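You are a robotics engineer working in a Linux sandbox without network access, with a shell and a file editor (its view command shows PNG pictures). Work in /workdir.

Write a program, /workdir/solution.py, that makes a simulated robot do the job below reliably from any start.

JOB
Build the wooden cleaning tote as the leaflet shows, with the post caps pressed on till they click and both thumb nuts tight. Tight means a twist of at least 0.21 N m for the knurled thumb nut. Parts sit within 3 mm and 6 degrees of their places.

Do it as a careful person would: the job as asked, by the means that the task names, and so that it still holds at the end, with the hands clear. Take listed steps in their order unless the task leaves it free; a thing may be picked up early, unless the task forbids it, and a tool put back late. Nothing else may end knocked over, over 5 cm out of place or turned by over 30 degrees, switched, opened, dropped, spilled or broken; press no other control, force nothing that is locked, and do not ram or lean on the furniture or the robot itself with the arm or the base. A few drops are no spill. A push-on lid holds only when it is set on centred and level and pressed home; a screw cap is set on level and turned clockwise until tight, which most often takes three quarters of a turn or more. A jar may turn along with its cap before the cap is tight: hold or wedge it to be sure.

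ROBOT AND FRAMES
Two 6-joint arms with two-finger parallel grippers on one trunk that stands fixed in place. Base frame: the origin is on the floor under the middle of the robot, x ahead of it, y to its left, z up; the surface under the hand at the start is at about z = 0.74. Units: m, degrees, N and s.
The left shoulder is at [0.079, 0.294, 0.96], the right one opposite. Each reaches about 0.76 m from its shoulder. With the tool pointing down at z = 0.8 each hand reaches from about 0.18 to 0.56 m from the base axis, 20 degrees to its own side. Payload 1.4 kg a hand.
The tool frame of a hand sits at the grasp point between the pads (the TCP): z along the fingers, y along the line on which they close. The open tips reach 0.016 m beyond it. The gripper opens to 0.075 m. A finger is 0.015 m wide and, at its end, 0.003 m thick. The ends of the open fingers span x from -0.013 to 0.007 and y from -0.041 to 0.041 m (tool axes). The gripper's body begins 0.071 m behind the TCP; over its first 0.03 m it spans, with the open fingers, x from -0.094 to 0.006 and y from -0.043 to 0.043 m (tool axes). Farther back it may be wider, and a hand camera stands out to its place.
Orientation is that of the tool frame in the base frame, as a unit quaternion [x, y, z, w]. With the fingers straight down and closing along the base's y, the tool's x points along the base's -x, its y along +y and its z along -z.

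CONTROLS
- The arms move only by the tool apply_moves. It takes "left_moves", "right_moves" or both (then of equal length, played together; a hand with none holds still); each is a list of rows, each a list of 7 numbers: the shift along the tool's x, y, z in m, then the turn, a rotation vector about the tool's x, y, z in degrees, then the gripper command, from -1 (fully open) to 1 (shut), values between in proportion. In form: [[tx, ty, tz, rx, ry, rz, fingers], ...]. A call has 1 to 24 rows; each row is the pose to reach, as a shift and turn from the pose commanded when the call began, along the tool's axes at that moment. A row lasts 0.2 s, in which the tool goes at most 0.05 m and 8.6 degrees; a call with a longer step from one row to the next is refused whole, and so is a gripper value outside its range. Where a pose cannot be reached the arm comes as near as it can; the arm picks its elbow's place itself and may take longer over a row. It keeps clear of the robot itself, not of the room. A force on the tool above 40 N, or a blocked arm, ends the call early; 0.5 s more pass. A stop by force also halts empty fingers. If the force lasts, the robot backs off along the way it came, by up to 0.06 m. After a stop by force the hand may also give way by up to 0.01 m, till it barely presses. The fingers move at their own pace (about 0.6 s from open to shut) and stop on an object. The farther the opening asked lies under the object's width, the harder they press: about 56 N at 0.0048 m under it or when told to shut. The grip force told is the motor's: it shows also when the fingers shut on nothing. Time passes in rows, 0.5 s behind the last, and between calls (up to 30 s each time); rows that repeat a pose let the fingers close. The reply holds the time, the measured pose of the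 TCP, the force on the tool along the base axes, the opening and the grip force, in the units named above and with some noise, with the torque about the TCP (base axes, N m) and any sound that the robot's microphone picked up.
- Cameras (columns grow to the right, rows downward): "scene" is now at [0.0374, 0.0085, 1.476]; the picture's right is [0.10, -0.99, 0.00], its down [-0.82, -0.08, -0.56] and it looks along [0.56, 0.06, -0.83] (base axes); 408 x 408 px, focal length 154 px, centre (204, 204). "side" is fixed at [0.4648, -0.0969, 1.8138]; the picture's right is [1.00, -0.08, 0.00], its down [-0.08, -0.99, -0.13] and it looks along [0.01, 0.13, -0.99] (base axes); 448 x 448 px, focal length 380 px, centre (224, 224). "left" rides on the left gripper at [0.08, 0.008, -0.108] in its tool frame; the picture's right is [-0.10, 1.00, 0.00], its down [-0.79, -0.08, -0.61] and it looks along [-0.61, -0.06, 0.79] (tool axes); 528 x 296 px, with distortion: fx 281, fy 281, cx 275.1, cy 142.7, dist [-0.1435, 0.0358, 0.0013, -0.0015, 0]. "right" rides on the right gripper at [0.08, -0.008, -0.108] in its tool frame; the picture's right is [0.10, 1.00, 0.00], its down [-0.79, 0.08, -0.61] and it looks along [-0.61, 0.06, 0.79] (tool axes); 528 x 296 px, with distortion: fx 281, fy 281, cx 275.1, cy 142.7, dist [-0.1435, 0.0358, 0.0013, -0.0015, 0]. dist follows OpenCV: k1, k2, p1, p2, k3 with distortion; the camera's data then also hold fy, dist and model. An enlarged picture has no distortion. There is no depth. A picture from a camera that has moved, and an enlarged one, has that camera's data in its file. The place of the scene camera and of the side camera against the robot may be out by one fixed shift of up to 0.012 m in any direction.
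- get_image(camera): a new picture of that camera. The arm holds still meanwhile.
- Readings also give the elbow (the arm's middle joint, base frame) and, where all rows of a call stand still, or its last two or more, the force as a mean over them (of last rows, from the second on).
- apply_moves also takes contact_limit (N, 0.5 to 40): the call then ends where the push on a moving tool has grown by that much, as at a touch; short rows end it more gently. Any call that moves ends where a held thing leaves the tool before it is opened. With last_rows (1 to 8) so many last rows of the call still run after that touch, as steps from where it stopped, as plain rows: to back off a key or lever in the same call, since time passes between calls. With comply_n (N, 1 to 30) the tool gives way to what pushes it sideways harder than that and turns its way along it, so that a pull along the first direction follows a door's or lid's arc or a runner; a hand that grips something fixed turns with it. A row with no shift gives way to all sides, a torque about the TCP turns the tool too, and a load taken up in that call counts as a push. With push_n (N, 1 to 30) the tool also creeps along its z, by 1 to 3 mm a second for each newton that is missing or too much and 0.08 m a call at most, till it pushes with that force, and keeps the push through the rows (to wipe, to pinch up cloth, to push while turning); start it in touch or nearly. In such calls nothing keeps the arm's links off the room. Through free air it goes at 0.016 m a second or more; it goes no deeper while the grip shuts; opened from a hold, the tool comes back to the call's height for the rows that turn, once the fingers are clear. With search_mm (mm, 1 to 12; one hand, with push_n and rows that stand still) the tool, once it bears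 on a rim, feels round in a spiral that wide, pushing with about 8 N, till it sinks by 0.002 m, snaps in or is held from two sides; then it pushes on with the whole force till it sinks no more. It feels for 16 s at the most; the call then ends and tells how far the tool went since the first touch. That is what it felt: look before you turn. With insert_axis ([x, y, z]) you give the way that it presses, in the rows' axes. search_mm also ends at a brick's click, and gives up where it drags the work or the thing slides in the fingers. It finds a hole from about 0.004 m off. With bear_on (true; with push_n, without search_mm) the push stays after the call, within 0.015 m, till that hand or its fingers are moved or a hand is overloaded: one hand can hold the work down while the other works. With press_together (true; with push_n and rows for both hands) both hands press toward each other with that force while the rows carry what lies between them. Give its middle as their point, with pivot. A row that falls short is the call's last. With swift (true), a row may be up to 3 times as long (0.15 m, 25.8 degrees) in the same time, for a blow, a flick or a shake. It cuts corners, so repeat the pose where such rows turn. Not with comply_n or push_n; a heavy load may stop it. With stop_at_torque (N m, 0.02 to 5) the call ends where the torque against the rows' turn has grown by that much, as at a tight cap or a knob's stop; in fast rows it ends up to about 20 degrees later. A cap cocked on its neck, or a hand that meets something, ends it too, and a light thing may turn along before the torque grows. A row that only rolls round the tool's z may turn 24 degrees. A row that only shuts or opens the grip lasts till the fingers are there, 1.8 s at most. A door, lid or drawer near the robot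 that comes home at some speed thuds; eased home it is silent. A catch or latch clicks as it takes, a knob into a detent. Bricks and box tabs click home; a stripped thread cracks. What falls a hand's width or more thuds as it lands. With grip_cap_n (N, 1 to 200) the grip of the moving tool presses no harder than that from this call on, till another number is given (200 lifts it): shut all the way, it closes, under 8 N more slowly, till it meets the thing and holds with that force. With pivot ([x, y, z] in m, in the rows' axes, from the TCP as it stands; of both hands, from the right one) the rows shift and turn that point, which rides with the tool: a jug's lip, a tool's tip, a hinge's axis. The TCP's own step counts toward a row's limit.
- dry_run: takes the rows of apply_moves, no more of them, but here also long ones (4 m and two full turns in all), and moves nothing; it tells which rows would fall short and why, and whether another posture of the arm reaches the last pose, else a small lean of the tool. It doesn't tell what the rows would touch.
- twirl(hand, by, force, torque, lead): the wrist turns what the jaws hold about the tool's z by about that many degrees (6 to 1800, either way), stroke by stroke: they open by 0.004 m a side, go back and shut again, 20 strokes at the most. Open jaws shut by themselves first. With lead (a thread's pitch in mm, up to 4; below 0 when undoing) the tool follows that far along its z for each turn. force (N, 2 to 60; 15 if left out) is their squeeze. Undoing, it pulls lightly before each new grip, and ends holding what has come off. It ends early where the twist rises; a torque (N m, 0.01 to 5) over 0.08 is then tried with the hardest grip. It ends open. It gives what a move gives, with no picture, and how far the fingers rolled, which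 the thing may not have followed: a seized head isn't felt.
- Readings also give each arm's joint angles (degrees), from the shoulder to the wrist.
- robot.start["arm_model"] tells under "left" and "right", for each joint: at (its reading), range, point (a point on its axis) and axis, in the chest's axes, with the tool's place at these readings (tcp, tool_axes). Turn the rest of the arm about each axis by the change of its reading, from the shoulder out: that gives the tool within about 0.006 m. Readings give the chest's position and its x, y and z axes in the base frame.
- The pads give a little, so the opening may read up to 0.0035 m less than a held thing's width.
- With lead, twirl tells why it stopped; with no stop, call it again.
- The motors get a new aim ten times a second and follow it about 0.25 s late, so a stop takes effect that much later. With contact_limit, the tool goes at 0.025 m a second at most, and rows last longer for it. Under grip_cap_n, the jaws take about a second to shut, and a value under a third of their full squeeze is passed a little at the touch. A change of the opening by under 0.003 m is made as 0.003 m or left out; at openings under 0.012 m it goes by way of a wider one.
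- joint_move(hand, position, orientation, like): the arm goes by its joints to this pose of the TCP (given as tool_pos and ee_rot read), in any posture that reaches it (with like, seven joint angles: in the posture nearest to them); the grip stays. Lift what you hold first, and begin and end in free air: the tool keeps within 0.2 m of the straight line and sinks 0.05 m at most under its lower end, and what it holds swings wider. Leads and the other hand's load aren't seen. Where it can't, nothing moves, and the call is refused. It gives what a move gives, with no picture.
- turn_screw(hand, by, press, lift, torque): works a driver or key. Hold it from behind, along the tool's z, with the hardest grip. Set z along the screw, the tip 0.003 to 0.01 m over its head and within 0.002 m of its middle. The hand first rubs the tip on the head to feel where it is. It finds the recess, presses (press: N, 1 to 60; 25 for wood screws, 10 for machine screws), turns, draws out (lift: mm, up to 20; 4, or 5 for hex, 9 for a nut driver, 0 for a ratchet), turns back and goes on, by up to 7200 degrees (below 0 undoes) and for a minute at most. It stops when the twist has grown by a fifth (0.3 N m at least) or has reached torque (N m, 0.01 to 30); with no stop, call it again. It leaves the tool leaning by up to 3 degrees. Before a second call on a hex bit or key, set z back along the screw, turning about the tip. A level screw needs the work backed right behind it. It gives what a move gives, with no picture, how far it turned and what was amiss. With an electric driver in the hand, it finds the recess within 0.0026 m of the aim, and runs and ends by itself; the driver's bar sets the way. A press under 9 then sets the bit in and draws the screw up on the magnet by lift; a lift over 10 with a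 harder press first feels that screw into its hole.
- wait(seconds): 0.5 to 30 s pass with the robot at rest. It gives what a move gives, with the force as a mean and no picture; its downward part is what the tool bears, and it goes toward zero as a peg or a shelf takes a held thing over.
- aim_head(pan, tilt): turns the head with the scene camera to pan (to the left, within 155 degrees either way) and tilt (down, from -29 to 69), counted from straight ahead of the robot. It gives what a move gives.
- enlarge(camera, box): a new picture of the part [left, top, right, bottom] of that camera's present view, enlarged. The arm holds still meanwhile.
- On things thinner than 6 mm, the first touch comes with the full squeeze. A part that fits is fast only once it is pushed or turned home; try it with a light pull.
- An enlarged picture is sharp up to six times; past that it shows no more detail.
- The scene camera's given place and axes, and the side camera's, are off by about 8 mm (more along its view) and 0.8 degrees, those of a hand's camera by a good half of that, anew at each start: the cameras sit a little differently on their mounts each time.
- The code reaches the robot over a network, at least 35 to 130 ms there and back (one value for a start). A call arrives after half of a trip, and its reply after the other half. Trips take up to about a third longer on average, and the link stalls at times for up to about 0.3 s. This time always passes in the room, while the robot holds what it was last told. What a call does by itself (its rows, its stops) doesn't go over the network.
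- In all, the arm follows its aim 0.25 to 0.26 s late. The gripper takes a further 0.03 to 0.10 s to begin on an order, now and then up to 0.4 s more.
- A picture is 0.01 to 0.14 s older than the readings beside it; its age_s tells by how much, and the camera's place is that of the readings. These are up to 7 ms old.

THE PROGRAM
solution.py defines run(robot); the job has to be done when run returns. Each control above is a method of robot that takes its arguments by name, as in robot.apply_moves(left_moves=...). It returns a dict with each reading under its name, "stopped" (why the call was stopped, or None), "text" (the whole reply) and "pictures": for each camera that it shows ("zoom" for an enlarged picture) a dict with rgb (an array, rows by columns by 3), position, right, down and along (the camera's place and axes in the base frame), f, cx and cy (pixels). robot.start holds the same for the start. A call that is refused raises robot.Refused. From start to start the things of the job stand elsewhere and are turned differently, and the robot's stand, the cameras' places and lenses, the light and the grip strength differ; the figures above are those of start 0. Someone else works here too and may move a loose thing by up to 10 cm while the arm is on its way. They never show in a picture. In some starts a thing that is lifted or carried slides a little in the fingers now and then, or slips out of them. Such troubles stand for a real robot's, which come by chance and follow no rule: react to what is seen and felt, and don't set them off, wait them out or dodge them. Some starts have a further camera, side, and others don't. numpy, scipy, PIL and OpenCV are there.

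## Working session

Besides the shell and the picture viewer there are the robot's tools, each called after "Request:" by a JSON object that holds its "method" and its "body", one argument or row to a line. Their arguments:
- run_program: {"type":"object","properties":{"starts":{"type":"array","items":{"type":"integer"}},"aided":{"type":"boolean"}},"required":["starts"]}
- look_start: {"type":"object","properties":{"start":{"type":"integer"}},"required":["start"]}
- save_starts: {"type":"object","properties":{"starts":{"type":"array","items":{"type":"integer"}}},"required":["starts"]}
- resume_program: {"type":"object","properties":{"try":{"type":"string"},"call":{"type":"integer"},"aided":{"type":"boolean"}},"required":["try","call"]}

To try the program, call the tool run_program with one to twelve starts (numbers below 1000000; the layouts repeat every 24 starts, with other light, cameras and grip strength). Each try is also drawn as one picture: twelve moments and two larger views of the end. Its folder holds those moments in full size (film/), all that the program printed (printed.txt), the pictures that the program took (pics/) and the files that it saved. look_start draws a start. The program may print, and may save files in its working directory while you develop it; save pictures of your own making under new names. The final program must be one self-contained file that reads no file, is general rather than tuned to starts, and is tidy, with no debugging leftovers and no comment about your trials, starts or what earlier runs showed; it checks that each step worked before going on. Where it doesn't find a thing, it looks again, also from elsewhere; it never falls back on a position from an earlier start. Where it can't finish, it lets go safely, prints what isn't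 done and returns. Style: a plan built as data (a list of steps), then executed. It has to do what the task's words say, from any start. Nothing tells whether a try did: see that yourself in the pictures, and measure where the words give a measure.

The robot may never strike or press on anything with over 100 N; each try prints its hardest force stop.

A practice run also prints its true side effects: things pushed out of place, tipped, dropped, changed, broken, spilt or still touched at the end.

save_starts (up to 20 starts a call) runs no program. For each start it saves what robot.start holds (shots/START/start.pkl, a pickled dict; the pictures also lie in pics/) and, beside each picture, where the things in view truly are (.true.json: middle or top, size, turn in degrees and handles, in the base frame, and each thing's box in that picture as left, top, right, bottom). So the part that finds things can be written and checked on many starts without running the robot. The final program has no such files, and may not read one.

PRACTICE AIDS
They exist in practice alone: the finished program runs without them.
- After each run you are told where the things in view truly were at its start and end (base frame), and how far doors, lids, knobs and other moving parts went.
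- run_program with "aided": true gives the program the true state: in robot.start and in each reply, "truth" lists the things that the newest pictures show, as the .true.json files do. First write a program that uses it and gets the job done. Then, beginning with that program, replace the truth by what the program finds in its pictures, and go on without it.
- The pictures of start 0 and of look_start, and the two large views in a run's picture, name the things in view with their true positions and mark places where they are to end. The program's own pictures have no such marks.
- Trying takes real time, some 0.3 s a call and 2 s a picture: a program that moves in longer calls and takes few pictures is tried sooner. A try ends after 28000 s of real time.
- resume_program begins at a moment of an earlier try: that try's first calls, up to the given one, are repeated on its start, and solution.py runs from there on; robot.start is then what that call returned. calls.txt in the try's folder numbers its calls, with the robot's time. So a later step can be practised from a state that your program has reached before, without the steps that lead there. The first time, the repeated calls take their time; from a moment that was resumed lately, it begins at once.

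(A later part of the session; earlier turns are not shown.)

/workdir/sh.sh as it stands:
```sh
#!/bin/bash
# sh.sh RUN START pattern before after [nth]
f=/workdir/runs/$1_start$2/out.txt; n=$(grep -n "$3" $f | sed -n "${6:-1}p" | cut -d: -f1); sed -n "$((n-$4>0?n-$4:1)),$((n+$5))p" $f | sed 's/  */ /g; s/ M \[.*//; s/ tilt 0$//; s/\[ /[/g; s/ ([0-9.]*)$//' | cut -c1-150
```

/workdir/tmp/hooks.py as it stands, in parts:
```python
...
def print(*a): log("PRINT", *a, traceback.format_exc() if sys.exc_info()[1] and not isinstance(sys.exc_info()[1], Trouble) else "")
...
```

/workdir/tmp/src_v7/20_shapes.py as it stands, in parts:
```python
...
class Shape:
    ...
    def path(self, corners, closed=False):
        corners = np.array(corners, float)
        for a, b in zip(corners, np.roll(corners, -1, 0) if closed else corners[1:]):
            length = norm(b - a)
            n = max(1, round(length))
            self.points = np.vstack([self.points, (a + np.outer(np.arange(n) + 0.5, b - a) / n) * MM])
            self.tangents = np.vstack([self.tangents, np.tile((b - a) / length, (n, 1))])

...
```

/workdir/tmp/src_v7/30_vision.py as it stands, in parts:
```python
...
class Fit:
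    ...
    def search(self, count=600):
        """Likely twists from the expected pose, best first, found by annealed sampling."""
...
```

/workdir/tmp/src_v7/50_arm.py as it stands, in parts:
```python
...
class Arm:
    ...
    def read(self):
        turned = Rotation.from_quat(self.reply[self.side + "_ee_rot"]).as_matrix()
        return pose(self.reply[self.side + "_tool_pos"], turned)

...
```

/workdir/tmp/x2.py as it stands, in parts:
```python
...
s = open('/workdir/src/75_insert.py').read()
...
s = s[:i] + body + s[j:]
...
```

View /workdir/tmp/m.png

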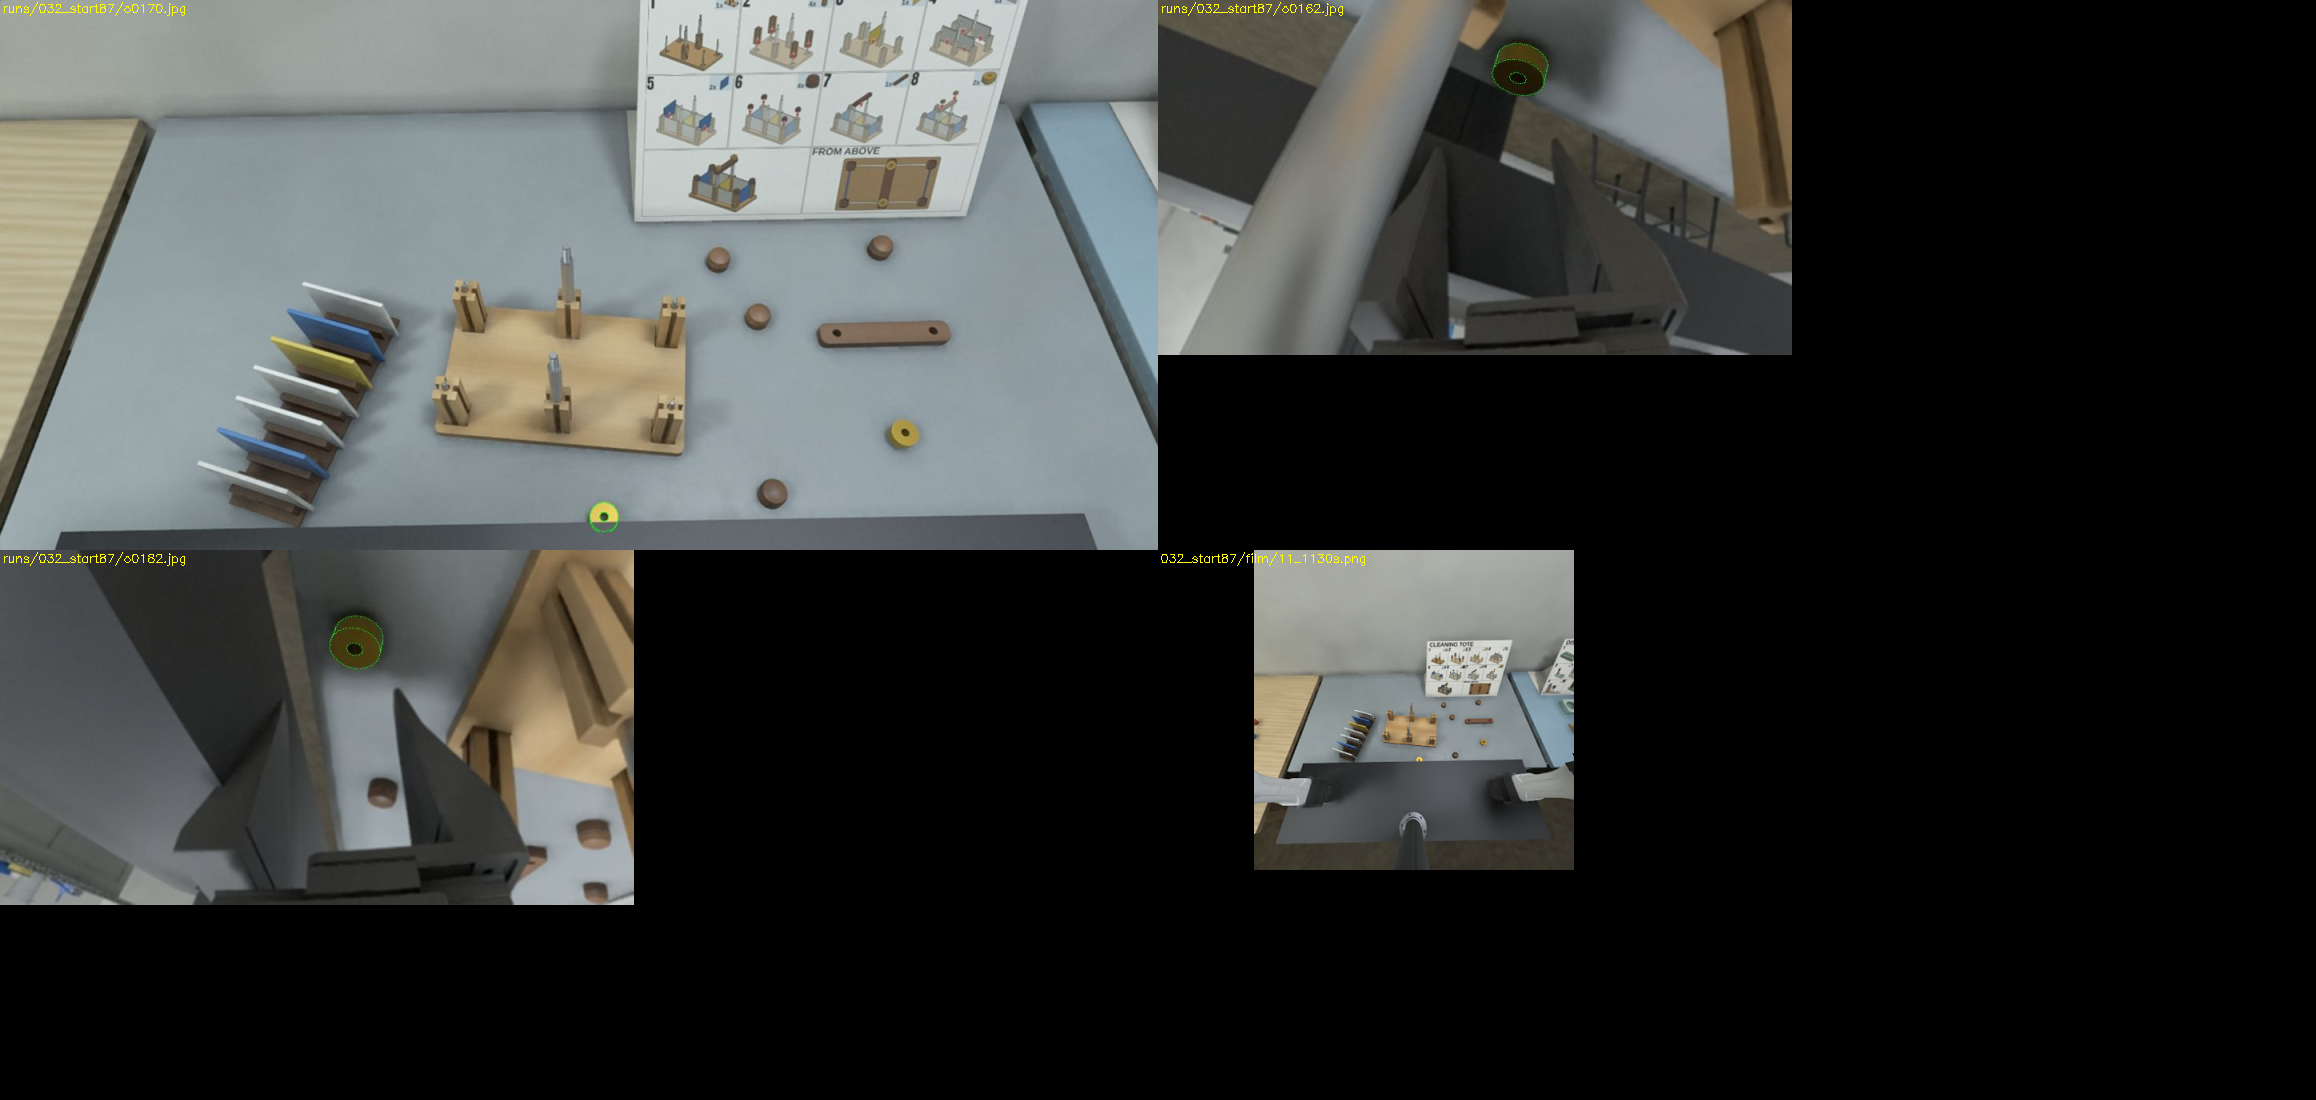

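```bash
cd /workdir && for f in runs/02[4-9]_*/out.txt runs/03*/out.txt; do awk -v f=$f '/lower panel False/ {print f, $0; k=1} k&&/check_seat|PRINT/ {print "      ->", $0; k=0}' $f; done | cut -c1-150 | head -70; grep -h "lower panel" runs/02[4-9]_*/out.txt runs/03*/out.txt | wc -l
```

```text
runs/024_start37/out.txt [ 353  644]  lower panel False 3.6 (0.1)
      -> [ 358  652]  check_seat panel [0.4 0.  0.1] err [ 8.  11.  -2.6] tilt 0 (0.8)
runs/024_start37/out.txt [ 466  803]  lower panel False 72.9 (0.1)
      -> [ 479  819]  check_seat panel [-0.3 -0.3  0.7] err [ 3.3  7.9 -0.4] tilt 0 (0.5)
runs/024_start38/out.txt [ 464  739]  lower panel False 5.1 (0.2)
      -> [ 469  747]  check_seat panel [ 0.5 -0.1  0.4] err [ 3.  -6.2 -2.3] tilt 0 (0.7)
runs/026_start24/out.txt [ 477  732]  lower panel False 59.8 (0.1)
runs/026_start24/out.txt [ 491  756]  lower panel False 58.5 (0.1)
      -> [ 492  759] PRINT put in the white side panel 4: the panel does not go in 
runs/026_start32/out.txt [ 446  698]  lower panel False 2.3 (0.1)
      -> [ 451  708]  check_seat panel [-0.3 -0.3  0.5]  (0.8)
runs/026_start45/out.txt [ 482  694]  lower panel False 1.8 (0.1)
      -> [ 487  702]  check_seat panel [-0.7 -0.8  2. ]  (0.6)
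runs/027_start33/out.txt [ 580  834]  lower panel False 5.3 (0.1)
      -> [ 585  842]  check_seat panel [-0.8 -0.5  1.6]  (0.5)
runs/027_start89/out.txt [ 579  819]  lower panel False 9.2 (0.1)
      -> [ 584  827]  check_seat panel [-1.  -0.1  1.4]  (0.5)
runs/030_start48/out.txt [ 458  666]  lower panel False 60.1 (0.1)
runs/030_start48/out.txt [ 468  687]  lower panel False 59.8 (0.1)
      -> [ 469  689] PRINT put in the white side panel 4: the panel does not go in 
runs/030_start48/out.txt [ 503  739]  lower panel False 56.4 (0.1)
runs/030_start48/out.txt [ 519  765]  lower panel False 59.2 (0.1)
      -> [ 520  768] PRINT put in the white side panel 4: the panel does not go in 
runs/030_start48/out.txt [ 584  853]  lower panel False 56.4 (0.1)
runs/030_start48/out.txt [ 599  878]  lower panel False 56.6 (0.1)
      -> [ 600  880] PRINT put in the white side panel 4: the panel does not go in 
runs/030_start48/out.txt [ 639  936]  lower panel False 56.4 (0.1)
runs/030_start48/out.txt [ 654  959]  lower panel False 60.6 (0.1)
      -> [ 655  962] PRINT put in the white side panel 4: the panel does not go in 
runs/030_start48/out.txt [ 680 1002]  lower panel False 21.6 (0.1)
runs/030_start48/out.txt [ 690 1021]  lower panel False 21.3 (0.1)
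      -> [ 691 1022] PRINT put in the white side panel 4: the panel does not go in 
runs/030_start48/out.txt [ 722 1068]  lower panel False 57.9 (0.1)
runs/030_start48/out.txt [ 733 1090]  lower panel False 59.1 (0.1)
      -> [ 734 1092] PRINT put in the white side panel 4: the panel does not go in 
runs/030_start48/out.txt [ 796 1175]  lower panel False 55.9 (0.1)
runs/030_start48/out.txt [ 810 1196]  lower panel False 55.7 (0.1)
      -> [ 811 1198] PRINT put in the white side panel 4: the panel does not go in 
runs/030_start48/out.txt [ 846 1253]  lower panel False 53.5 (0.1)
      -> [ 851 1261]  check_seat panel [-0.5  0.6  1.2]  (0.5)
runs/030_start51/out.txt [ 399  571]  lower panel False 62.8 (0.0)
runs/030_start51/out.txt [ 412  591]  lower panel False 63.5 (0.1)
      -> [ 413  593] PRINT put in the white side panel 2: the panel does not go in 
runs/030_start51/out.txt [ 443  640]  lower panel False 66.2 (0.1)
runs/030_start51/out.txt [ 454  658]  lower panel False 66.3 (0.0)
      -> [ 455  660] PRINT put in the white side panel 2: the panel does not go in 
runs/032_start77/out.txt [ 475  754]  lower panel False 35.5 (0.1)
      -> [ 484  770] PRINT put in the white side panel 4: the panel is not in its seat 
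runs/032_start85/out.txt [ 414  673]  lower panel False 73.2 (0.1)
      -> [ 433  697]  check_seat panel [-0.7  1.   1.9]  (0.6)
834
```

```bash
cd /workdir && ./sh.sh 030 48 "STEP put in the white side panel 4" 0 75 | grep -v "route\|settle"
```

```text
[424 616] STEP put in the white side panel 4 real 882 cpu 83
[424 616] carry 3.6 left
[425 622] swing l p[547. 351. 857.] q[2. 47. 66. 61. -27. -74.]
[426 622] see#168 rack True s0.82 e1451 su1 tier0/1 None d [0.3 1.1 -0.1 0.1 -0. 0.2] 
[427 622] see#169 panel True s0.90 e351 su7 tier0/1 white d [0.3 -0.1 -0. -0.3 -0.3 0.3] 
[433 629] grip 3.4
[434 629] see#170 rack True s0.63 e1485 su1 tier0/1 None d [-0.7 -0. -0.1 -0.1 0.1 0. ] 
[434 629] see#171 panel True s0.91 e261 su5 tier0/1 white d [-0.7 0.1 0.8 0.2 0.9 0.1] 
[436 632] see#172 rack True s0.73 e1511 su2 tier0/1 None d [0.2 -0.4 -0.1 0. -0. -0.1] 
[438 634] see#173 panel True s0.81 e239 su1 tier0/2 white d [-0. -0.1 -0. -0. -0. -0.1] 
[440 643] .33 [-14.1 -2.9 111.1 -14.1 -3.1 111. ] lag [-1.6 0.6 -6.8] F [-0.3 -0.6 0.1]
[440 643] swing l p[432. 30. 929.] q[-30. 34. 73. 62. 29. 59.]
[441 643] see#174 base True s0.79 e704 su1 tier0/1 None d [1.4 0.9 -0. 0.2 -0.3 -0. ] 
[442 643] see#175 panel True s0.76 e60 su0 tier0/2 white d [0. 0. 0.1 -0. -0. -0. ] 
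[442 643] see#176 base True s0.83 e746 su0 tier0/1 white d [0.1 -0. 0.1 0. -0. -0. ] 
[443 645] .4 [-11.5 2. 95.7 -11.5 2.1 95. ] lag [1.6 -1.9 -0.7] F [-1.4 -1.2 0.5]
[444 646] .1 [-12.8 0.9 94.7 -12.8 1. 94.3] lag [1.9 -2.2 -0.2] F [-0.9 -0.5 1. ]
[445 647] .1 [-13.3 -0.6 94.7 -13.3 -0.5 94.7] lag [1.2 -2.3 0. ] F [-7.3 2.7 -1.8]
[446 648] .3 [-0.5 1.6 87.4 -0.5 1.4 87.1] lag [0.7 0.7 5.4] F [3.1 -2.6 0.2]
[447 649] .1 [-0.1 1.1 90.5 -0.1 0.7 90.7] lag [1.2 0.5 6.4] F [-0.8 0.6 -1.4]
[448 650] .2 [-1.4 -1.1 88.3 -1.4 -0.7 88.6] lag [-0.6 1.2 -5.3] F [7.7 -2.9 -0.1]
[449 651] .1 [-0.6 -0.1 84.9 -0.6 0.1 85. ] lag [-0.4 1.4 -5.8] F [-0.3 0.3 1.1]
[450 651] see panel None
[450 651] see#178 base True s0.81 e1163 su0 tier0/1 brown d [0.5 -0. 0.3 -0. -0. 0.1] 
[451 652] .1 [-0.8 -0.2 81.2 -0.8 0.1 81.6] lag [-0.3 1.7 -6.6] F [-6.5 3.1 -0.2]
[452 653] .1 [-0.3 -0.2 79.3 -0.3 -0.4 79.8] lag [-0.3 1.5 -6.3] F [0.2 -0.5 0.3]
[453 654] .4 [-0.1 0.2 71.4 -0.1 0.1 71.6] lag [-1. 1.6 -6.5] F [-1.4 1.1 -0.1]
[454 656] .4 [-0.2 0.1 65.4 -0.2 0. 65.5] lag [-1.2 1.8 -8.5] F [0.4 0.2 0.7]
[454 656] lower panel True 65.5
[455 657] .4 [-1.6 -0.6 61.6 -1.6 -0.9 62.2] lag [-1.8 3. -19.8] F [2.1 -1.8 7.1]
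[456 658] .4 [-1.9 -0.5 61.4 -1.8 -0.6 62.2] lag [-1.7 3.1 -21.1] F [1.1 -0.9 7.4]
[457 662] .16 [-2.2 -0.6 61. -2.2 -0.3 61.8] lag [-1.5 3.4 -13.9] F [1.2 -1.8 3.9]
[458 666] .16 [-2.9 -0.6 59.6 -2.9 -0.2 60.7] lag [-1.5 3.9 -12.9] F [3.2 -2. 4.4]
[458 666] lower panel False 60.1
[459 668] .9 [-0.8 1.7 76.6 -0.8 2. 77. ] lag [-0.1 2.1 0.5] F [0. 0.5 -1.3]
[460 668] see panel None
[460 668] see#180 base True s0.80 e1198 su0 tier0/1 wood d [0. 0.8 -0.1 0.1 -0. -0. ] 
[461 670] .1 [-0.3 -0. 79.2 -0.3 -0.1 79.5] lag [-0.4 2.1 -0.3] F [1.3 -0.7 -0.1]
[462 671] .4 [-0.9 0.5 74.7 -0.9 0.2 75.1] lag [-0.4 2.7 -3.8] F [2.1 -0.5 -0.1]
[463 672] .4 [-0.8 -0.4 71.4 -0.8 -0.7 71.9] lag [-1.3 3.2 -4.9] F [-3.5 1. -2.1]
[464 676] .16 [-1.9 -0.6 67.9 -1.9 0. 68.6] lag [-1.1 4.1 -4.7] F [9.5 -3.3 1.5]
[464 676] lower panel True 68.3
[465 678] .4 [-2.5 -1.1 60.6 -2.5 -0.8 61.9] lag [-1.3 4.4 -9.7] F [1.2 -0.2 2.7]
[466 679] .4 [-2.6 -1.1 60.2 -2.6 -0.8 61.5] lag [-1.3 4.5 -13.6] F [1.6 -0.2 3.6]
[467 683] .16 [-2.5 -1.3 60. -2.5 -0.7 61.2] lag [-1.4 4.5 -7.5] F [-1.6 0.3 -0.3]
[468 687] .16 [-2.4 -1.3 59.3 -2.4 -1.3 60.3] lag [-1.6 4.6 -7.1] F [3.1 -1.7 1.2]
[468 687] lower panel False 59.8
[469 689] .9 [-0.2 1.1 82.5 -0.2 1. 82.5] lag [0.1 2.6 1.2] F [-0.4 -0.5 -1.3]
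[469 689] PRINT put in the white side panel 4: the panel does not go in 
[472 700] swing l p[79. 512. 981.] q[86. -3. 107. 80. 2. -3.]
[480 700] see#181 base True s0.78 e3208 su5 tier0/1 wood d [-0.3 0.7 1.4 -0.3 -0.4 0.3] 
[480 700] see#182 leaflet True s0.89 e434 su2 tier0/1 None d [-0.2 0. 0. -0. 0.1 -0. ] 
[480 700] see#183 rack True s0.75 e1978 su14 tier0/1 None d [1.3 2.6 -0.1 0.1 0. 0.1] 
[480 700] see#184 bar True s0.76 e225 su5 tier0/1 brown d [0.5 0.1 -0.1 -0. -0. -0.1] 
[480 700] see#185 nut True s0.87 e106 su0 tier0/1 yellow d [0.1 -0. -0.1 0. 0. 0. ] 
[480 700] see#186 nut True s0.85 e106 su0 tier0/1 yellow d [0. 0. -0.1 0. 0. 0. ] 
[480 700] see#187 cap True s0.86 e140 su0 tier0/1 brown d [0. -0. -0.1 -0. -0.1 0. ] 
[480 700] see#188 cap True s0.86 e120 su0 tier0/1 brown d [0. -0. -0. 0. -0. 0.] 
[480 700] see#189 cap True s0.86 e118 su0 tier0/1 brown d [0. -0. -0. -0. -0. 0.] 
[480 700] see#190 cap True s0.83 e116 su0 tier0/1 brown d [0. 0. -0. 0. -0. 0.] 
[480 700] see#191 panel True s0.90 e260 su2 tier0/1 blue d [0.1 -0.1 -0.1 -0.1 0.1 -0.1] 
[480 700] see#192 panel True s0.89 e269 su6 tier0/1 blue d [0.2 0.1 -0. -0.1 0.1 -0.1] 
[480 700] survey missing []
[480 700] recover missing []
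[482 714] .44 [-10.1 1.1 102.5 -10.1 0.2 102.7] lag [0.4 -3.7 1.5] F [-9.4 4.3 -3.4]
```

```bash
cd /workdir && cat src/20_shapes.py | sed -n 95,242p; cat tmp/reh.py; cat tmp/off.py
```

```text
            z = np.arange(z0 + MM / 2, z1, MM)
            for a in (towards - aside, towards + aside):
                points.append(np.stack(np.broadcast_arrays(x + r * np.cos(a), y + r * np.sin(a), z), 1))
                tangents.append(np.tile(UP, (len(z), 1)))
        return np.vstack(points), np.vstack(tangents)

    def hides(self, points, eye, grown=-0.1 * MM):
        """Which of the points cannot be seen from eye."""
        ray = eye - points
        ray[np.abs(ray) < 1e-9] = 1e-9
        a = (self.boxes[:, None, 0] - grown - points) / ray
        b = (self.boxes[:, None, 1] + grown - points) / ray
        enter, leave = [np.minimum(a, b).max(2)], [np.maximum(a, b).min(2)]
        flat = (ray[:, :2] ** 2).sum(1)
        for x, y, r, z0, z1 in self.tubes:
            off = points[:, :2] - (x, y)
            mid = -(off * ray[:, :2]).sum(1) / flat
            half = np.sqrt(np.maximum(mid ** 2 - ((off ** 2).sum(1) - (r + grown) ** 2) / flat, 0))
            a, b = (z0 - grown - points[:, 2]) / ray[:, 2], (z1 + grown - points[:, 2]) / ray[:, 2]
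            enter.append(np.maximum(mid - half, np.minimum(a, b)))
            leave.append(np.minimum(mid + half, np.maximum(a, b)))
        enter, leave = np.vstack(enter), np.vstack(leave)
        return ((leave > np.maximum(enter, 0)) & (enter < 1)).any(0)


CORNERS = [(i * 110, j * 55) for i in (1, -1) for j in (1, -1)]
MIDDLES = [(0, 55), (0, -55)]


def base_shape():
    s = Shape([(x, y, 15) for x in (-80, -40, 40, 80) for y in (-60, -20, 20, 60)])
    s.plate(131.75, 76.75, 7.8, (2, 15))
    for at in CORNERS:
        s.level(np.array([(13, 13), (-13, 13), (-13, -13), (13, -13)]) + at, 15)
        s.tube(2.9, (15, 95.5), at)
    for at in MIDDLES:
        s.post((15, 89.7), at)
        s.tube(6, (89.7, 165.1), at)
        s.tube(3.8, (165.1, 190.2), at)
        s.ring(6, 89.7, 165.1, at=at)
        s.ring(3.7, 190.2, at=at)
    return s


def post_shape():
    s = Shape([(0, 0, z) for z in range(-35, 40, 7)])
    s.post((-39.8, 39.8))
    s.ring(4, -39.8, 39.8)
    return s


def panel_shape():
    s = Shape([(x, 0, 36) for x in range(-44, 45, 8)] + [(x, 0, z) for x in (-30, 0, 30) for z in (-20, 10)], 0.5)
    s.block((-47.5, 47.5), (-2, 2), (-37, 37))
    # Seen edge on, the short edges alone tell where a panel ends; so they count several times.
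    for x, z, _ in itertools.product((-47.5, 47.5), (-37, 37), range(5)):
        s.path([(x, -1.5, z), (x, 1.5, z)])
    return s


def cap_shape():
    s = Shape(list(itertools.product((-6, 0, 6), (-6, 0, 6), (0,))))
    s.tube(14, (-11, -0.6))
    s.tube(12, (-0.6, 7.3))
    s.solid((-6, 6), (-6, 6), (7.3, 10.5))
    s.ring(14, -11, -0.6)
    s.ring(12, 7.3)
    return s


def nut_shape():
    s = Shape(list(itertools.product((-8, 8), (-8, 0, 8), (0, 5))))
    s.tube(13.9, (-3.6, 7.5))
    s.tube(9, (-7.5, -3.6))
    s.ring(14, -3.6, 7.5)
    s.ring(9, -7.5)
    s.ring(4.4, -7.5, 7.5)
    return s


def bar_shape():
    s = Shape([(x, y, 0) for x in (-66, -42, -20, 0, 20, 42, 66) for y in (-6, 6)])
    s.plate(73.9, 12.9, 7.7, (-7, 6.7))
    for x in (-55, 55):
        s.ring(4.7, -7, 6.7, at=(x, 0))
    return s


RACK_SLOTS = np.arange(-3, 4) * 34


def rack_shape():
    s = Shape()
    s.block((-40, 40), (-122, 122), (0, 6))
    for y, side in itertools.product(RACK_SLOTS, (1, -1)):
        s.block((-36, 36), (y + side * 3, y + side * 11), (6, 26))
    return s


def leaflet_shape():
    s = Shape()
    s.path([(0, -210, 1), (0, 210, 1), (0, 210, 305), (0, -210, 305)], closed=True)
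    s.solid((0, 40), (-210, 210), (0, 305))
    return s


def box_shape(x, y, z):
    s = Shape()
    s.solid(x, y, z)
    return s


def body_shape():
    """The stand, the shoulders and the head's mast, with the distance that the robot itself keeps from them."""
    s = box_shape((-90, 166), (-435, 435), (793, 865))
    s.tube(58, (860, 1020), (60, 300))
    s.tube(58, (860, 1020), (60, -300))
    s.tube(45, (860, 1500))
    return s


def stand_shape():
    s = box_shape((-80, 162), (-430, 430), (798, 860))
    s.path([(162, -350, 860), (162, 350, 860)])
    return s


BODY, STAND = body_shape(), stand_shape()
UNSEEN = box_shape((250, 750), (-400, 400), (740, 930))


FINGER_BACK = np.array([(6.85, 0, 14.4), (7, 2.7, 15.6), (7.25, 7.67, -12.7), (7.3, 21.1, -44.9)])
FINGER_FRONT = np.array([(6.85, 0, 14.4), (-3.3, 0, 14.4), (-15.9, 0, 1.35), (-22.7, 0.5, -6.1), (-38, 1.5, -23.15)])
FINGER_ROOT = np.array([(20, 0, -68), (20, 24, -68), (-60, 0, -50), (-60, 24, -60)])


def finger_points(points, gap):
    """The same points on both fingers, in mm."""
    return [(points + (0, gap / MM / 2, 0)) * (1, side, 1) for side in (1, -1)]


def fingers_shape(gap):
    s = Shape()
    for outline in finger_points(FINGER_BACK, gap) + finger_points(FINGER_FRONT, gap):
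        s.path(outline)
    return s


"""offline rehearsal of the planner: perfect kinematic robot, no vision. usage: reh.py [-v] layout[:seed] ..."""
exec(open('/workdir/tmp/off.py').read())
import traceback, builtins
V = '-v' in sys.argv
S = dict(t=0.0, ev=[], job=None)
def ev(*a):
    S['ev'].append(' '.join(map(str, a)))
    if V: builtins.print('[%4.0f]' % S['t'], *a, flush=True)
def print(*a): ev('!!', *a, 'CRASH ' + traceback.format_exc() if sys.exc_info()[1] and not isinstance(sys.exc_info()[1], Trouble) else '')
class Mock:
    class Refused(Exception): pass
    def __init__(s):
        s.start = pickle.load(open('/workdir/shots/0/start.pkl', 'rb'))
        s.rep = {k: v for k, v in s.start.items() if k != 'pictures'}; s.rep.update(text='', stopped=None)
    def apply_moves(s, left_moves=None, right_moves=None, **k):
        side, rows = ('left', left_moves) if left_moves else ('right', right_moves)
        arm = [a for a in S['job'].arms if a.side == side][0]
        rep = s.rep = dict(s.rep); rep['text'] = ''
        T = arm.read()
        for r in rows:
            N = arm.command @ from_twist(np.r_[r[:3], np.array(r[3:6]) * DEG]); q = backward(side, N); S['t'] += .2
            if not np.isfinite(q).all() or (q < JOINT_LOW - 9 * DEG).any() or (q > JOINT_HIGH + 3 * DEG).any():
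                rep['text'] = 'out of reach'; ev('   short', side, (N[:3, 3] * 1e3).round(), (q / DEG).round()); break
            T = N
        S['t'] += .6
        sp = Space(S['job'].world, arm.tool, arm.gap()); c = sp.centres(backward(side, T)); d = (BODY.distance(c) - sp.radii).min()
        if d < 0: ev('   body %.0f' % (d * 1e3), side)
        rep[side + '_tool_pos'] = list(T[:3, 3]); rep[side + '_ee_rot'] = list(Rotation.from_matrix(T[:3, :3]).as_quat())
        rep[side + '_finger_gap'] = arm.opening or S.get('width', .024)
        return rep
    def aim_head(s, **k): pass
def snap(s, box=None):
    d = dict(s.robot.start['pictures'][s.side]); d['rgb'] = np.zeros((74, 132, 3), np.uint8); d['f'] /= 4; d['cx'] /= 4; d['cy'] /= 4
    return Picture(d, s.camera)
Arm.snap = snap
def see(s, pic, thing, *a, **k):
    if thing.parent is s.table and thing.kind in HANDLING and s.fit(pic, thing).share() < .4: return None
    return True
Arm.find_fingers = lambda s: None
World.observe = World.track = see
World.find_lost = World.turned_over = lambda s, *a: None
Job.survey = lambda s: s.use(None)
Job.look_around = lambda s: None
Insertion.holds_fast = lambda s: True
CapInsertion.put_in = lambda s: s.lower(1.5 * MM, 1) or True
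_hand = Insertion.hand_over
def turn_once(s):
    s.arm.grip(0); s.arm.send(s.commands(s.stroke, -3 * MM)); s.arm.grip(s.way.opening); ev('   stroke', len(s.stroke)); return True
Tightening.turn_once = turn_once
_seize = Job.seize
def seize(s, arm, thing, *a):
    S['width'] = HANDLING[thing.kind].width if thing.kind in HANDLING else .012
    _seize(s, arm, thing, *a)
Job.seize = seize
def traced(cls, name, show):
    fn = getattr(cls, name)
    def w(s, *a, **k):
        t = time.process_time(); r = fn(s, *a, **k); x = show(s, a, r)
        if x: ev('  ', name, x, '(%.1f)' % (time.process_time() - t))
        return r
    setattr(cls, name, w)
traced(Planner, 'supply', lambda s, a, r: '%s %.1f %s %s %s' % (a[0].kind, r[0].cost, r[0].arm and r[0].arm.side, r[0].thing and (r[0].thing.world()[:2, 3] * 1e3).round(), '' if r[1] is None else 'FERRY %s' % (r[1][:2, 3] * 1e3).round()))
traced(Job, 'put_down', lambda s, a, r: '%s up %.2f %s' % ((a[1][:2, 3] * 1e3).round(), a[1][2, 2], a[0].side))
traced(Planner, 'ferry', lambda s, a, r: r[0].arm and a[0].T[2, 2] < .5 and 'cost %.1f pick tilt %.0f' % (r[0].cost, np.arccos(-(a[0].world() @ r[0].grasp)[2, 2]) / DEG))
traced(Planner, 'hindrance', lambda s, a, r: '%s by %s' % (a[0].kind, r[0] and r[0].kind))
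traced(Planner, 'hemmed_in', lambda s, a, r: [(t.kind, (t.world()[:2, 3] * 1e3).round()) for t in r])
traced(Planner, 'best_haul', lambda s, a, r: '%s %.1f %s %s -> %s turn %.0f blockers %s' % (a[0].kind, r.cost, r.arm.side, (r.path[0][:2, 3] * 1e3).round(), (r.path[-1][:2, 3] * 1e3).round(), wrap(heading(r.path[-1]) - heading(r.path[0])) / DEG, [t.kind for t in r.blockers]))
traced(Job, 'seen_from_aside', lambda s, a, r: '!! %s %s %s' % (a[1].kind, (a[1].world()[:2, 3] * 1e3).round(), r))
_init = Job.__init__
def layout(W, n, seed):
    rng = np.random.default_rng(seed); D = pickle.load(open(f'/workdir/tmp/W{n}.pkl', 'rb')); W.table_edges = D[-1]
    G = np.eye(4)
    if seed:
        G = shift(.45 + rng.uniform(-.02, .02), rng.uniform(-.03, .03)) @ turn('z', rng.uniform(-4, 4) * DEG) @ shift(-.45)
    for t, (k, T, c, ok, _) in zip(W.things, D[:-1]):
        t.colour = c
        if k == 'panel': continue
        if ok: t.attach(W.table, G @ T, spread(1, 1))
    for t, c in zip(W.all('panel'), 'white blue white white yellow blue white'.split()):
        if sorted(str(p.colour) for p in W.all('panel')) != sorted('white blue white white yellow blue white'.split()): 
            for t, c in zip(W.all('panel'), 'white blue white white yellow blue white'.split()): t.colour = c
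    def free(t, T, m):
        g = Ground([footprint(o) for o in W.things if o.known() and o is not t and o.kind != 'stand'], W.table_edges)
        return g.clearance(outline(t.shape, T)) > m and T[0, 3] > .18 and T[0, 3] < .66
    for t in W.things:
        if t.parent is None and t.kind in HANDLING:
            while True:
                T = shift(rng.uniform(.2, .6), rng.uniform(-.4, .4)) @ KINDS[t.kind].rests[0].T
                if free(t, T, .03): t.attach(W.table, T, spread(1, 1)); break
        elif seed and t.parent is W.table and t.kind in HANDLING:
            for _ in range(20):
                T = shift(*rng.uniform(-.04, .04, 2)) @ t.T @ turn('z', rng.uniform(-1, 1))
                if free(t, T, .022): t.T = T; break
def init(s, robot):
    _init(s, robot); S['job'] = s; layout(s.world, *S['which']); rng = np.random.default_rng(S['which'][1] + 1000 * S['which'][0])
    for a in s.arms: a.tool.errors[6:12] = rng.normal(size=6) * Tool.OFFSET * .9
Job.__init__ = init
_attempt = attempt
def attempt(job, step, n):
    if V: ev(step.name)
    step = step._replace(skill=getattr(Job, step.skill.__name__, Job.survey))
    return _attempt(job, step, min(n, 6))
if __name__ == '__main__':
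  for a in sys.argv[1:]:
    if a[0] == '-': continue
    S.update(t=0.0, ev=[], which=(int(a.split(':')[0]), int((a + ':0').split(':')[1]))); t0 = time.process_time()
    try: run(Mock())
    except Exception: ev('!! CRASH', traceback.format_exc())
    E = S['ev']; costs = [float(e.split()[2]) for e in E if e.split()[0] == 'supply']
    builtins.print(a, 'OK  ' if any('is built' in e for e in E) else 'FAIL', 't %.0f cpu %.0f' % (S['t'], time.process_time() - t0), 'maxcost %.1f' % max(costs or [0]), 'putdowns', sum('put_down' in e for e in E), 'hauls', [e.split()[1][0] for e in E if 'best_haul' in e], 'strokes', [e.split()[1] for e in E if 'stroke ' in e], flush=True)
    last = None
    for e in E:
        if ('!!' in e and 'is built' not in e and 'holds fast' not in e or 'short' in e or 'body' in e) and not V and e[:9] + e[-12:] != last: builtins.print('     ', e[:140] if 'CRASH' not in e else e, flush=True); last = e[:9] + e[-12:]
import glob,pickle,sys,time,os
exec(''.join(open(f).read() for f in sorted(glob.glob('/workdir/src/*.py'))))
np.set_printoptions(precision=1,suppress=True,linewidth=200)
sys.path.insert(0,'/workdir')
class R: pass
def world(s):
    """world from the true state saved for a start, or from the survey of run 007"""
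    f=f'/workdir/tmp/W{s}.pkl'
    if not os.path.exists(f):
        import json
        from PIL import Image
        d=[d for d in sorted(glob.glob(f'/workdir/runs/*_start{s}')) if len(glob.glob(d+'/pics/*zoom.json'))>=8][-1];W=World()
        data=stitch([{**json.load(open(g)),'rgb':np.array(Image.open(g[:-4]+'png').convert('RGB'))} for g in sorted(glob.glob(d+'/pics/*zoom.json'))[:8]])
        W.head=Camera(W.belief,W.floor,camera_pose(data),spread((6,6,9),.6));pic=Picture(data,W.head);W.map_table(pic);W.find_lost(pic)
        [W.observe(pic,p) for p in W.all('panel')]
        pickle.dump([(t.kind,t.T,t.colour,t.parent is not None, KINDS[t.kind].rests.index(t.rest) if 0 else 0) for t in W.things[:-1]]+[W.table_edges],open(f,'wb'))
    D=pickle.load(open(f,'rb'));W=World();W.table_edges=D[-1]
    for t,(k,T,c,ok,_) in zip(W.things,D[:-1]):
        t.colour=c
        if ok and k!='panel': t.attach(W.table,T,spread(1,1))
    r=R();r.start=pickle.load(open('/workdir/shots/0/start.pkl','rb'))
    arms=[Arm(r,W,x) for x in SIDES]
    return W,arms,Planner(W,arms)
```

```bash
cd /workdir && python3 - <<'E'
import glob,re,os
n=0
for f in sorted(glob.glob('runs/02[6-9]_*/out.txt')+glob.glob('runs/03*/out.txt')):
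    L=open(f).read().split('\n')
    for i,l in enumerate(L):
        m=re.search(r'see#(\d+) panel (\w+) s([\d.]+) e(-?\d+) su(\d+) tier(\d)/(\d) \w+ d \[(.*?)\]',l)
        if not m: continue
        k=os.path.dirname(f)+'/k%04d.pkl'%int(m[1])
        if not os.path.exists(k): continue
        n+=1
        d=[float(v) for v in m[8].split()]
        if abs(d[4])>1.6 or abs(d[2])>3.5 or m[2]!='True':
            first=any('grip' in x for x in L[i-2:i])
            print(f[5:-8],m[1],m[2],'s',m[3],'e',m[4],'su',m[5],'tier',m[6],m[7],d,'FIRST' if first else '')
print(n)
E
```

```text
026_start25 156 True s 0.81 e 252 su 3 tier 1 2 [2.4, -0.0, 2.4, -0.0, -3.6, 0.1] 
026_start25 182 True s 0.85 e 244 su 6 tier 1 2 [-0.8, -0.1, -3.1, -0.4, 2.1, 0.0] 
026_start25 223 True s 0.93 e 277 su 3 tier 1 2 [-0.2, 0.1, -4.2, -0.0, 1.8, 0.3] 
026_start27 118 True s 0.77 e 220 su 1 tier 1 2 [-0.4, 0.0, -4.7, -0.0, 1.1, -0.1] 
026_start27 132 True s 0.86 e 178 su 6 tier 1 2 [-1.5, 0.1, -4.1, -0.1, 4.3, -0.1] 
026_start27 171 True s 0.83 e 282 su 2 tier 1 2 [-1.0, 0.1, -6.2, -0.0, 2.0, 0.1] 
026_start29 149 True s 0.91 e 285 su 3 tier 1 2 [-2.0, -0.0, -3.7, -0.0, 2.9, 0.1] 
026_start31 253 True s 0.79 e 236 su 3 tier 1 2 [-1.4, -0.0, -6.6, -0.0, 1.9, -0.2] 
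026_start32 154 True s 0.82 e 238 su 3 tier 1 2 [-1.0, -0.0, -3.6, -0.2, 2.2, 0.1] 
026_start32 166 True s 0.69 e 206 su 4 tier 1 2 [-1.9, 0.1, -5.4, 0.0, 3.0, 0.3] 
026_start32 195 True s 0.88 e 268 su 4 tier 1 2 [-1.1, -0.0, -4.6, -0.2, 2.7, -0.1] 
026_start46 157 True s 0.83 e 275 su 3 tier 1 2 [-1.0, 0.3, -4.4, 0.2, 1.7, 0.3] 
026_start46 187 True s 0.84 e 253 su 4 tier 1 2 [-2.1, -0.0, -7.0, -0.1, 3.2, 0.0] 
026_start46 228 True s 0.78 e 236 su 1 tier 1 2 [1.0, -0.2, 1.9, -0.1, -1.8, -0.3] FIRST
026_start61 245 True s 0.78 e 224 su 3 tier 1 2 [-1.2, 0.0, -4.3, -0.2, 2.1, 0.1] 
027_start33 180 True s 0.79 e 213 su 6 tier 1 2 [-2.2, 0.0, -4.9, 0.2, 4.3, -0.1] 
027_start33 182 True s 0.86 e 241 su 2 tier 1 2 [-1.2, 0.0, -3.0, 0.0, 2.8, 0.1] 
027_start35 156 True s 0.76 e 222 su 6 tier 1 2 [-2.9, -0.1, -7.3, -0.0, 4.1, 0.0] 
027_start44 145 True s 0.74 e 209 su 4 tier 1 2 [-1.8, 0.1, -3.6, 0.1, 2.3, 0.3] 
027_start44 156 True s 0.75 e 244 su 9 tier 1 2 [-1.2, 0.5, -1.3, 0.6, 1.7, 0.3] 
027_start54 188 True s 0.90 e 287 su 2 tier 1 2 [-1.4, 0.1, -4.5, -0.0, 1.9, 0.1] 
027_start62 168 True s 0.84 e 224 su 2 tier 1 2 [1.0, 0.1, 2.4, 0.2, -2.2, 0.0] 
027_start62 223 True s 0.84 e 255 su 7 tier 1 2 [-2.7, -0.1, -8.0, -0.1, 4.3, 0.1] 
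030_start49 196 True s 0.79 e 198 su 4 tier 1 2 [-1.7, 0.0, -5.7, -0.2, 3.1, 0.0] 
030_start49 237 True s 0.91 e 246 su 6 tier 1 2 [-0.6, 0.0, -5.0, -0.3, 3.1, 0.2] 
030_start51 147 True s 0.80 e 125 su 5 tier 1 2 [-1.8, 0.2, -2.9, 0.2, 3.0, 0.2] 
030_start51 168 True s 0.75 e 89 su 3 tier 1 2 [-2.1, 0.0, -0.6, 0.2, 2.5, 0.2] 
030_start51 188 True s 0.73 e 162 su 11 tier 0 2 [4.1, 0.1, 2.2, -0.1, -4.1, 0.1] 
030_start51 198 True s 0.90 e 199 su 2 tier 1 2 [0.6, -0.1, 2.5, -0.7, -2.0, -0.1] FIRST
030_start53 206 True s 0.84 e 258 su 4 tier 1 2 [-1.4, -0.1, -6.4, -0.2, 2.7, -0.1] 
030_start55 184 True s 0.81 e 239 su 5 tier 1 2 [-1.3, -0.0, -8.6, -0.2, 2.5, 0.1] 
030_start55 245 True s 0.89 e 278 su 3 tier 1 2 [-1.3, 0.0, -4.2, -0.0, 2.8, -0.2] 
030_start57 200 True s 0.88 e 272 su 3 tier 1 2 [-1.3, 0.1, -3.9, -0.2, 2.2, 0.1] 
030_start59 201 True s 0.84 e 275 su 6 tier 1 2 [-2.3, 0.2, -1.2, 0.4, 2.4, 0.1] 
030_start59 245 True s 0.84 e 82 su 7 tier 1 2 [-1.0, 0.3, 4.0, 0.5, 1.1, 0.2] 
030_start63 175 True s 0.75 e 195 su 10 tier 1 2 [3.3, -0.4, 1.7, -1.0, -4.5, 0.8] FIRST
030_start63 177 True s 0.68 e 190 su 23 tier 1 2 [-3.1, 0.8, -5.2, 0.9, 5.0, 0.3] 
032_start76 233 True s 0.80 e 254 su 15 tier 1 2 [-1.9, -0.4, -6.9, 0.1, 3.1, -1.0] 
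032_start76 235 True s 0.86 e 250 su 8 tier 1 2 [3.1, -0.1, 1.9, -0.3, -3.8, 0.3] 
032_start77 176 True s 0.69 e 170 su 15 tier 1 2 [-0.1, 0.1, -8.4, -1.3, -5.1, -0.2] FIRST
032_start81 123 True s 0.83 e 49 su 1 tier 1 2 [0.2, -0.0, -3.7, -0.1, 0.2, 0.0] 
032_start85 160 True s 0.87 e 77 su 7 tier 1 2 [-0.9, 0.4, 2.0, 0.5, 1.7, 0.2] 
032_start91 156 True s 0.52 e 90 su 7 tier 1 2 [1.6, 0.3, -3.6, 0.2, 0.8, -0.1] 
032_start92 197 True s 0.89 e 274 su 13 tier 1 2 [-3.6, -0.0, -6.4, -0.1, 6.9, -0.0] 
032_start93 171 True s 0.82 e 57 su 1 tier 1 2 [-0.2, 0.1, 4.2, 0.2, 0.5, 0.1] 
1269
```

```bash
cd /workdir && cat src/30_vision.py | sed -n 75,227p
```

```text
            if self.camera.cast is None:
                some = hues[::4, ::4][(self.rgb[::4, ::4].mean(2) > 50) & (self.covered[::4, ::4] == 0)]
                self.camera.cast = np.median(some[np.abs(some[:, 0] + 0.05) < 0.4], 0)
            self.maps["hues"] = hues - self.camera.cast
        return self.maps["hues"]

    def painted(self, colours):
        """A mask of the pixels that have about one of the colours."""
        near = [norm((self.hues() - HUES[c]) * (1, 3)) < (0.1 if c == "white" else 0.38) for c in colours]
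        light = self.rgb.mean(2) / np.median(self.rgb)
        lit = [mask & (light > (1.25 if c == "white" else 0.3)) for c, mask in zip(colours, near)]
        return cv2.erode(np.uint8(np.any(lit, 0) & (self.covered == 0)), np.ones((3, 3)))

    def edge_map(self, level):
        """Edge strength in eight directions, pooled over cells of 2 ** level pixels."""
        if 0 not in self.maps:
            gx, gy = self.slopes
            xx, yy, xy = (gx * gx).sum(2), (gy * gy).sum(2), (gx * gy).sum(2)
            angle = np.arctan2(2 * xy, xx - yy) / 2
            strength = (xx + yy) / (xx + yy + self.faint ** 2)
            self.maps[0] = np.array([np.where(self.covered, 0.2, strength * np.maximum(
                np.cos(2 * angle - k * np.pi / 4), 0) ** 2) * 255 for k in range(8)], np.uint8)
        if level not in self.maps:
            cell = 2 ** level
            self.maps[level] = np.array([cv2.GaussianBlur(cv2.dilate(m, np.ones((cell + 1,) * 2))[::cell, ::cell],
                                                          (0, 0), 0.7) for m in self.maps[0]])
        return self.maps[level]

    def nearest_edges(self, u, normals, reach):
        """For each point the way to the best edge along its normal, and that edge's strength."""
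        steps = np.arange(-np.ceil(2.5 * reach) - 1, np.ceil(2.5 * reach) + 1.1, 0.5)
        lines = u[:, None] + steps[:, None] * normals[:, None]
        along = normals[:, None, ::-1] * (1.2, -1.2)
        profile = sum(sample(self.rgb, lines + k * along) for k in (-1, 0, 1)) / 3
        slope = norm(profile[:, 2:] - profile[:, :-2])
        a, b, c = slope[:, :-2], slope[:, 1:-1], slope[:, 2:]
        peak = (b > a) & (b >= c)
        offset = steps[2:-2] + 0.25 * peak * (a - c) / np.minimum(a - 2 * b + c, -1e-9)
        contrast = peak * b / (profile[:, 2:-2].mean(2) + 25)
        strength = contrast ** 2 / (contrast ** 2 + self.faint ** 2)
        best = np.arange(len(u)), (strength * np.exp(-0.5 * (offset / reach) ** 2)).argmax(1)
        return offset[best], strength[best]


Match = namedtuple("Match", "T information score evidence")


class Fit:
    """Fits a shape to a picture, given its expected pose T in the camera and the covariance of that."""

    def __init__(self, picture, shape, T, cov, others=()):
        self.picture, self.shape, self.T, self.cov, self.others = picture, shape, T, cov, others
        self.weight = np.linalg.inv(cov)

    def visible(self, T, most):
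        eye = inverse(T)[:3, 3]
        points, tangents = self.shape.edges(eye)
        stride = max(1, int(len(points) / (4 * most)), int(2 * norm(eye) / self.picture.f / MM))
        points, tangents = points[::stride], tangents[::stride]
        ok = ~self.shape.hides(points, eye)
        ok[ok] = self.picture.shows(apply(T, points[ok]), self.others)
        keep = np.flatnonzero(ok)[::max(1, round(ok.sum() / most))]
        return points[keep], tangents[keep], ok.sum() * stride * MM * self.picture.f / norm(eye)

    def linearise(self, T, points, tangents):
        """Pixels, their normals, and how they move with a twist of the shape."""
        moves = [np.broadcast_to(e, points.shape) for e in np.eye(3)] + [np.cross(e, points) for e in np.eye(3)]
        u = self.picture.project(apply(T, points))
        change = (self.picture.project(apply(T, points + 1e-6 * np.array(moves + [tangents]))) - u) / 1e-6
        normals = change[6, :, ::-1] * (-1, 1) / (norm(change[6])[:, None] + 1e-9)
        return u, normals, np.moveaxis(change[:6], 0, -1)

    def search(self, count=600):
        """Likely twists from the expected pose, best first, found by annealed sampling."""
        points, tangents, _ = self.visible(self.T, 160)
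        if len(points) < 12:
            return [], 0
        u, normals, flow = self.linearise(self.T, points, tangents)
        bins = np.round(np.arctan2(normals[:, 1], normals[:, 0]) * 8 / np.pi).astype(int) % 8
        stiffness = np.einsum("nij,nik->jk", flow, flow) / len(u)
        top = int(np.clip(np.log2(np.sqrt(np.trace(stiffness @ self.cov)) / 2), 0, 4))
        twists, cov = np.zeros((1, 6)), self.cov * 1.5
        for level in (top, *range(top, -1, -1), 0):
            fresh = RANDOM.normal(size=(count, 6)) @ np.linalg.cholesky(cov).T
            twists = np.vstack([twists, twists[RANDOM.integers(len(twists), size=count)] + fresh])
            maps = self.picture.edge_map(level)
            cells = ((u + (twists @ flow.reshape(-1, 6).T).reshape(len(twists), -1, 2)) / 2 ** level + 0.5).astype(int)
            rows, columns = (np.clip(cells[..., k], 0, maps.shape[2 - k] - 1) for k in (1, 0))
            scores = maps[bins, rows, columns].mean(1) / 255 - 0.002 * ((twists @ self.weight) * twists).sum(1)
            apart = twists @ np.linalg.cholesky(stiffness + 1e-6 * np.eye(6)) / 2 ** level
            ranked, best = np.argsort(-scores)[:200], []
            while len(ranked) and len(best) < 12:
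                best.append(ranked[0])
                ranked = ranked[norm(apart[ranked] - apart[ranked[0]]) > 1.5]
            twists, cov = twists[best], np.linalg.inv(self.weight + stiffness / 4 ** level)
        return twists, scores[best[0]]

    def refine(self, twist, reaches=(2.5, 2, 1.5, 1.2, 1, 1)):
        """Draws the edges onto those of the picture; the seventh unknown is the shape's swell."""
        T, weight = self.T @ from_twist(twist), block_diag(self.weight, 1)
        for k, reach in enumerate(reaches):
            if k % 3 == 0:
                points, tangents, length = self.visible(T, 500)
                if len(points) < 12:
                    return None
            u, normals, flow = self.linearise(T, points, tangents)
            slope = np.einsum("ni,nij->nj", normals, flow)
            slope = np.c_[slope, slope[:, 1] * np.sign(points[:, 1]) * self.shape.swell]
            offset, strength = self.picture.nearest_edges(u, normals, reach)
            twist, step = np.r_[to_twist(inverse(self.T) @ T), 0], np.zeros(7)
            for _ in range(3):
                w = strength / (1 + ((offset - slope @ step) / (0.6 * reach)) ** 2) ** 2
                w *= min(length / 3, 80) / len(w) / 0.4 ** 2
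                H = slope.T @ (slope * w[:, None])
                step = np.linalg.solve(H + weight, slope.T @ (w * offset) - weight @ twist)
            T = T @ from_twist(step[:6])
        score = (strength * np.exp(-0.5 * ((offset - slope @ step) / 0.7) ** 2)).mean()
        return Match(T, H[:6, :6] - np.outer(H[6, :6], H[6, :6]) / (H[6, 6] + 1), score, (score - 0.3) * length)

    def best(self, twists=None):
        twists = self.search()[0] if twists is None else twists
        matches = [m for m in map(self.refine, twists[:3]) if m]
        return max(matches, key=lambda m: m.evidence - 2 * self.surprise(m), default=None)

    def surprise(self, match):
        twist = to_twist(inverse(self.T) @ match.T)
        return twist @ self.weight @ twist

    def plausible(self, match):
        """Whether a match is near enough, and has the more evidence the farther off it is."""
        return self.surprise(match) < 50 and match.evidence > 2 * norm(match.T[:3, 3] - self.T[:3, 3]) / MM

    def share(self):
        """How much of the side that faces the camera is in view."""
        eye = inverse(self.T)[:3, 3]
        points = self.shape.edges(eye)[0][::5]
        return self.picture.shows(apply(self.T, points[~self.shape.hides(points, eye)]), self.others).mean()

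    def room(self, T, but=None):
        """How far the shape's core is from the other shapes."""
        core = apply(T, self.shape.core)
        return min((other.distance(apply(inverse(U), core)).min(initial=1) for other, U in self.others
                    if other is not but), default=1)

    def colour(self, T, likely):
        """The name of the colour that the picture has within the shape; near misses go to the likely ones."""
        core = self.shape.core[self.picture.shows(apply(T, self.shape.core), self.others)]
        if not len(core):
            return None
        hue = np.median(sample(self.picture.hues(), self.picture.project(apply(T, core))[None])[0], 0)
        return min(HUES, key=lambda name: norm((hue - HUES[name]) * (1, 3)) - 0.25 * (name in likely))
```

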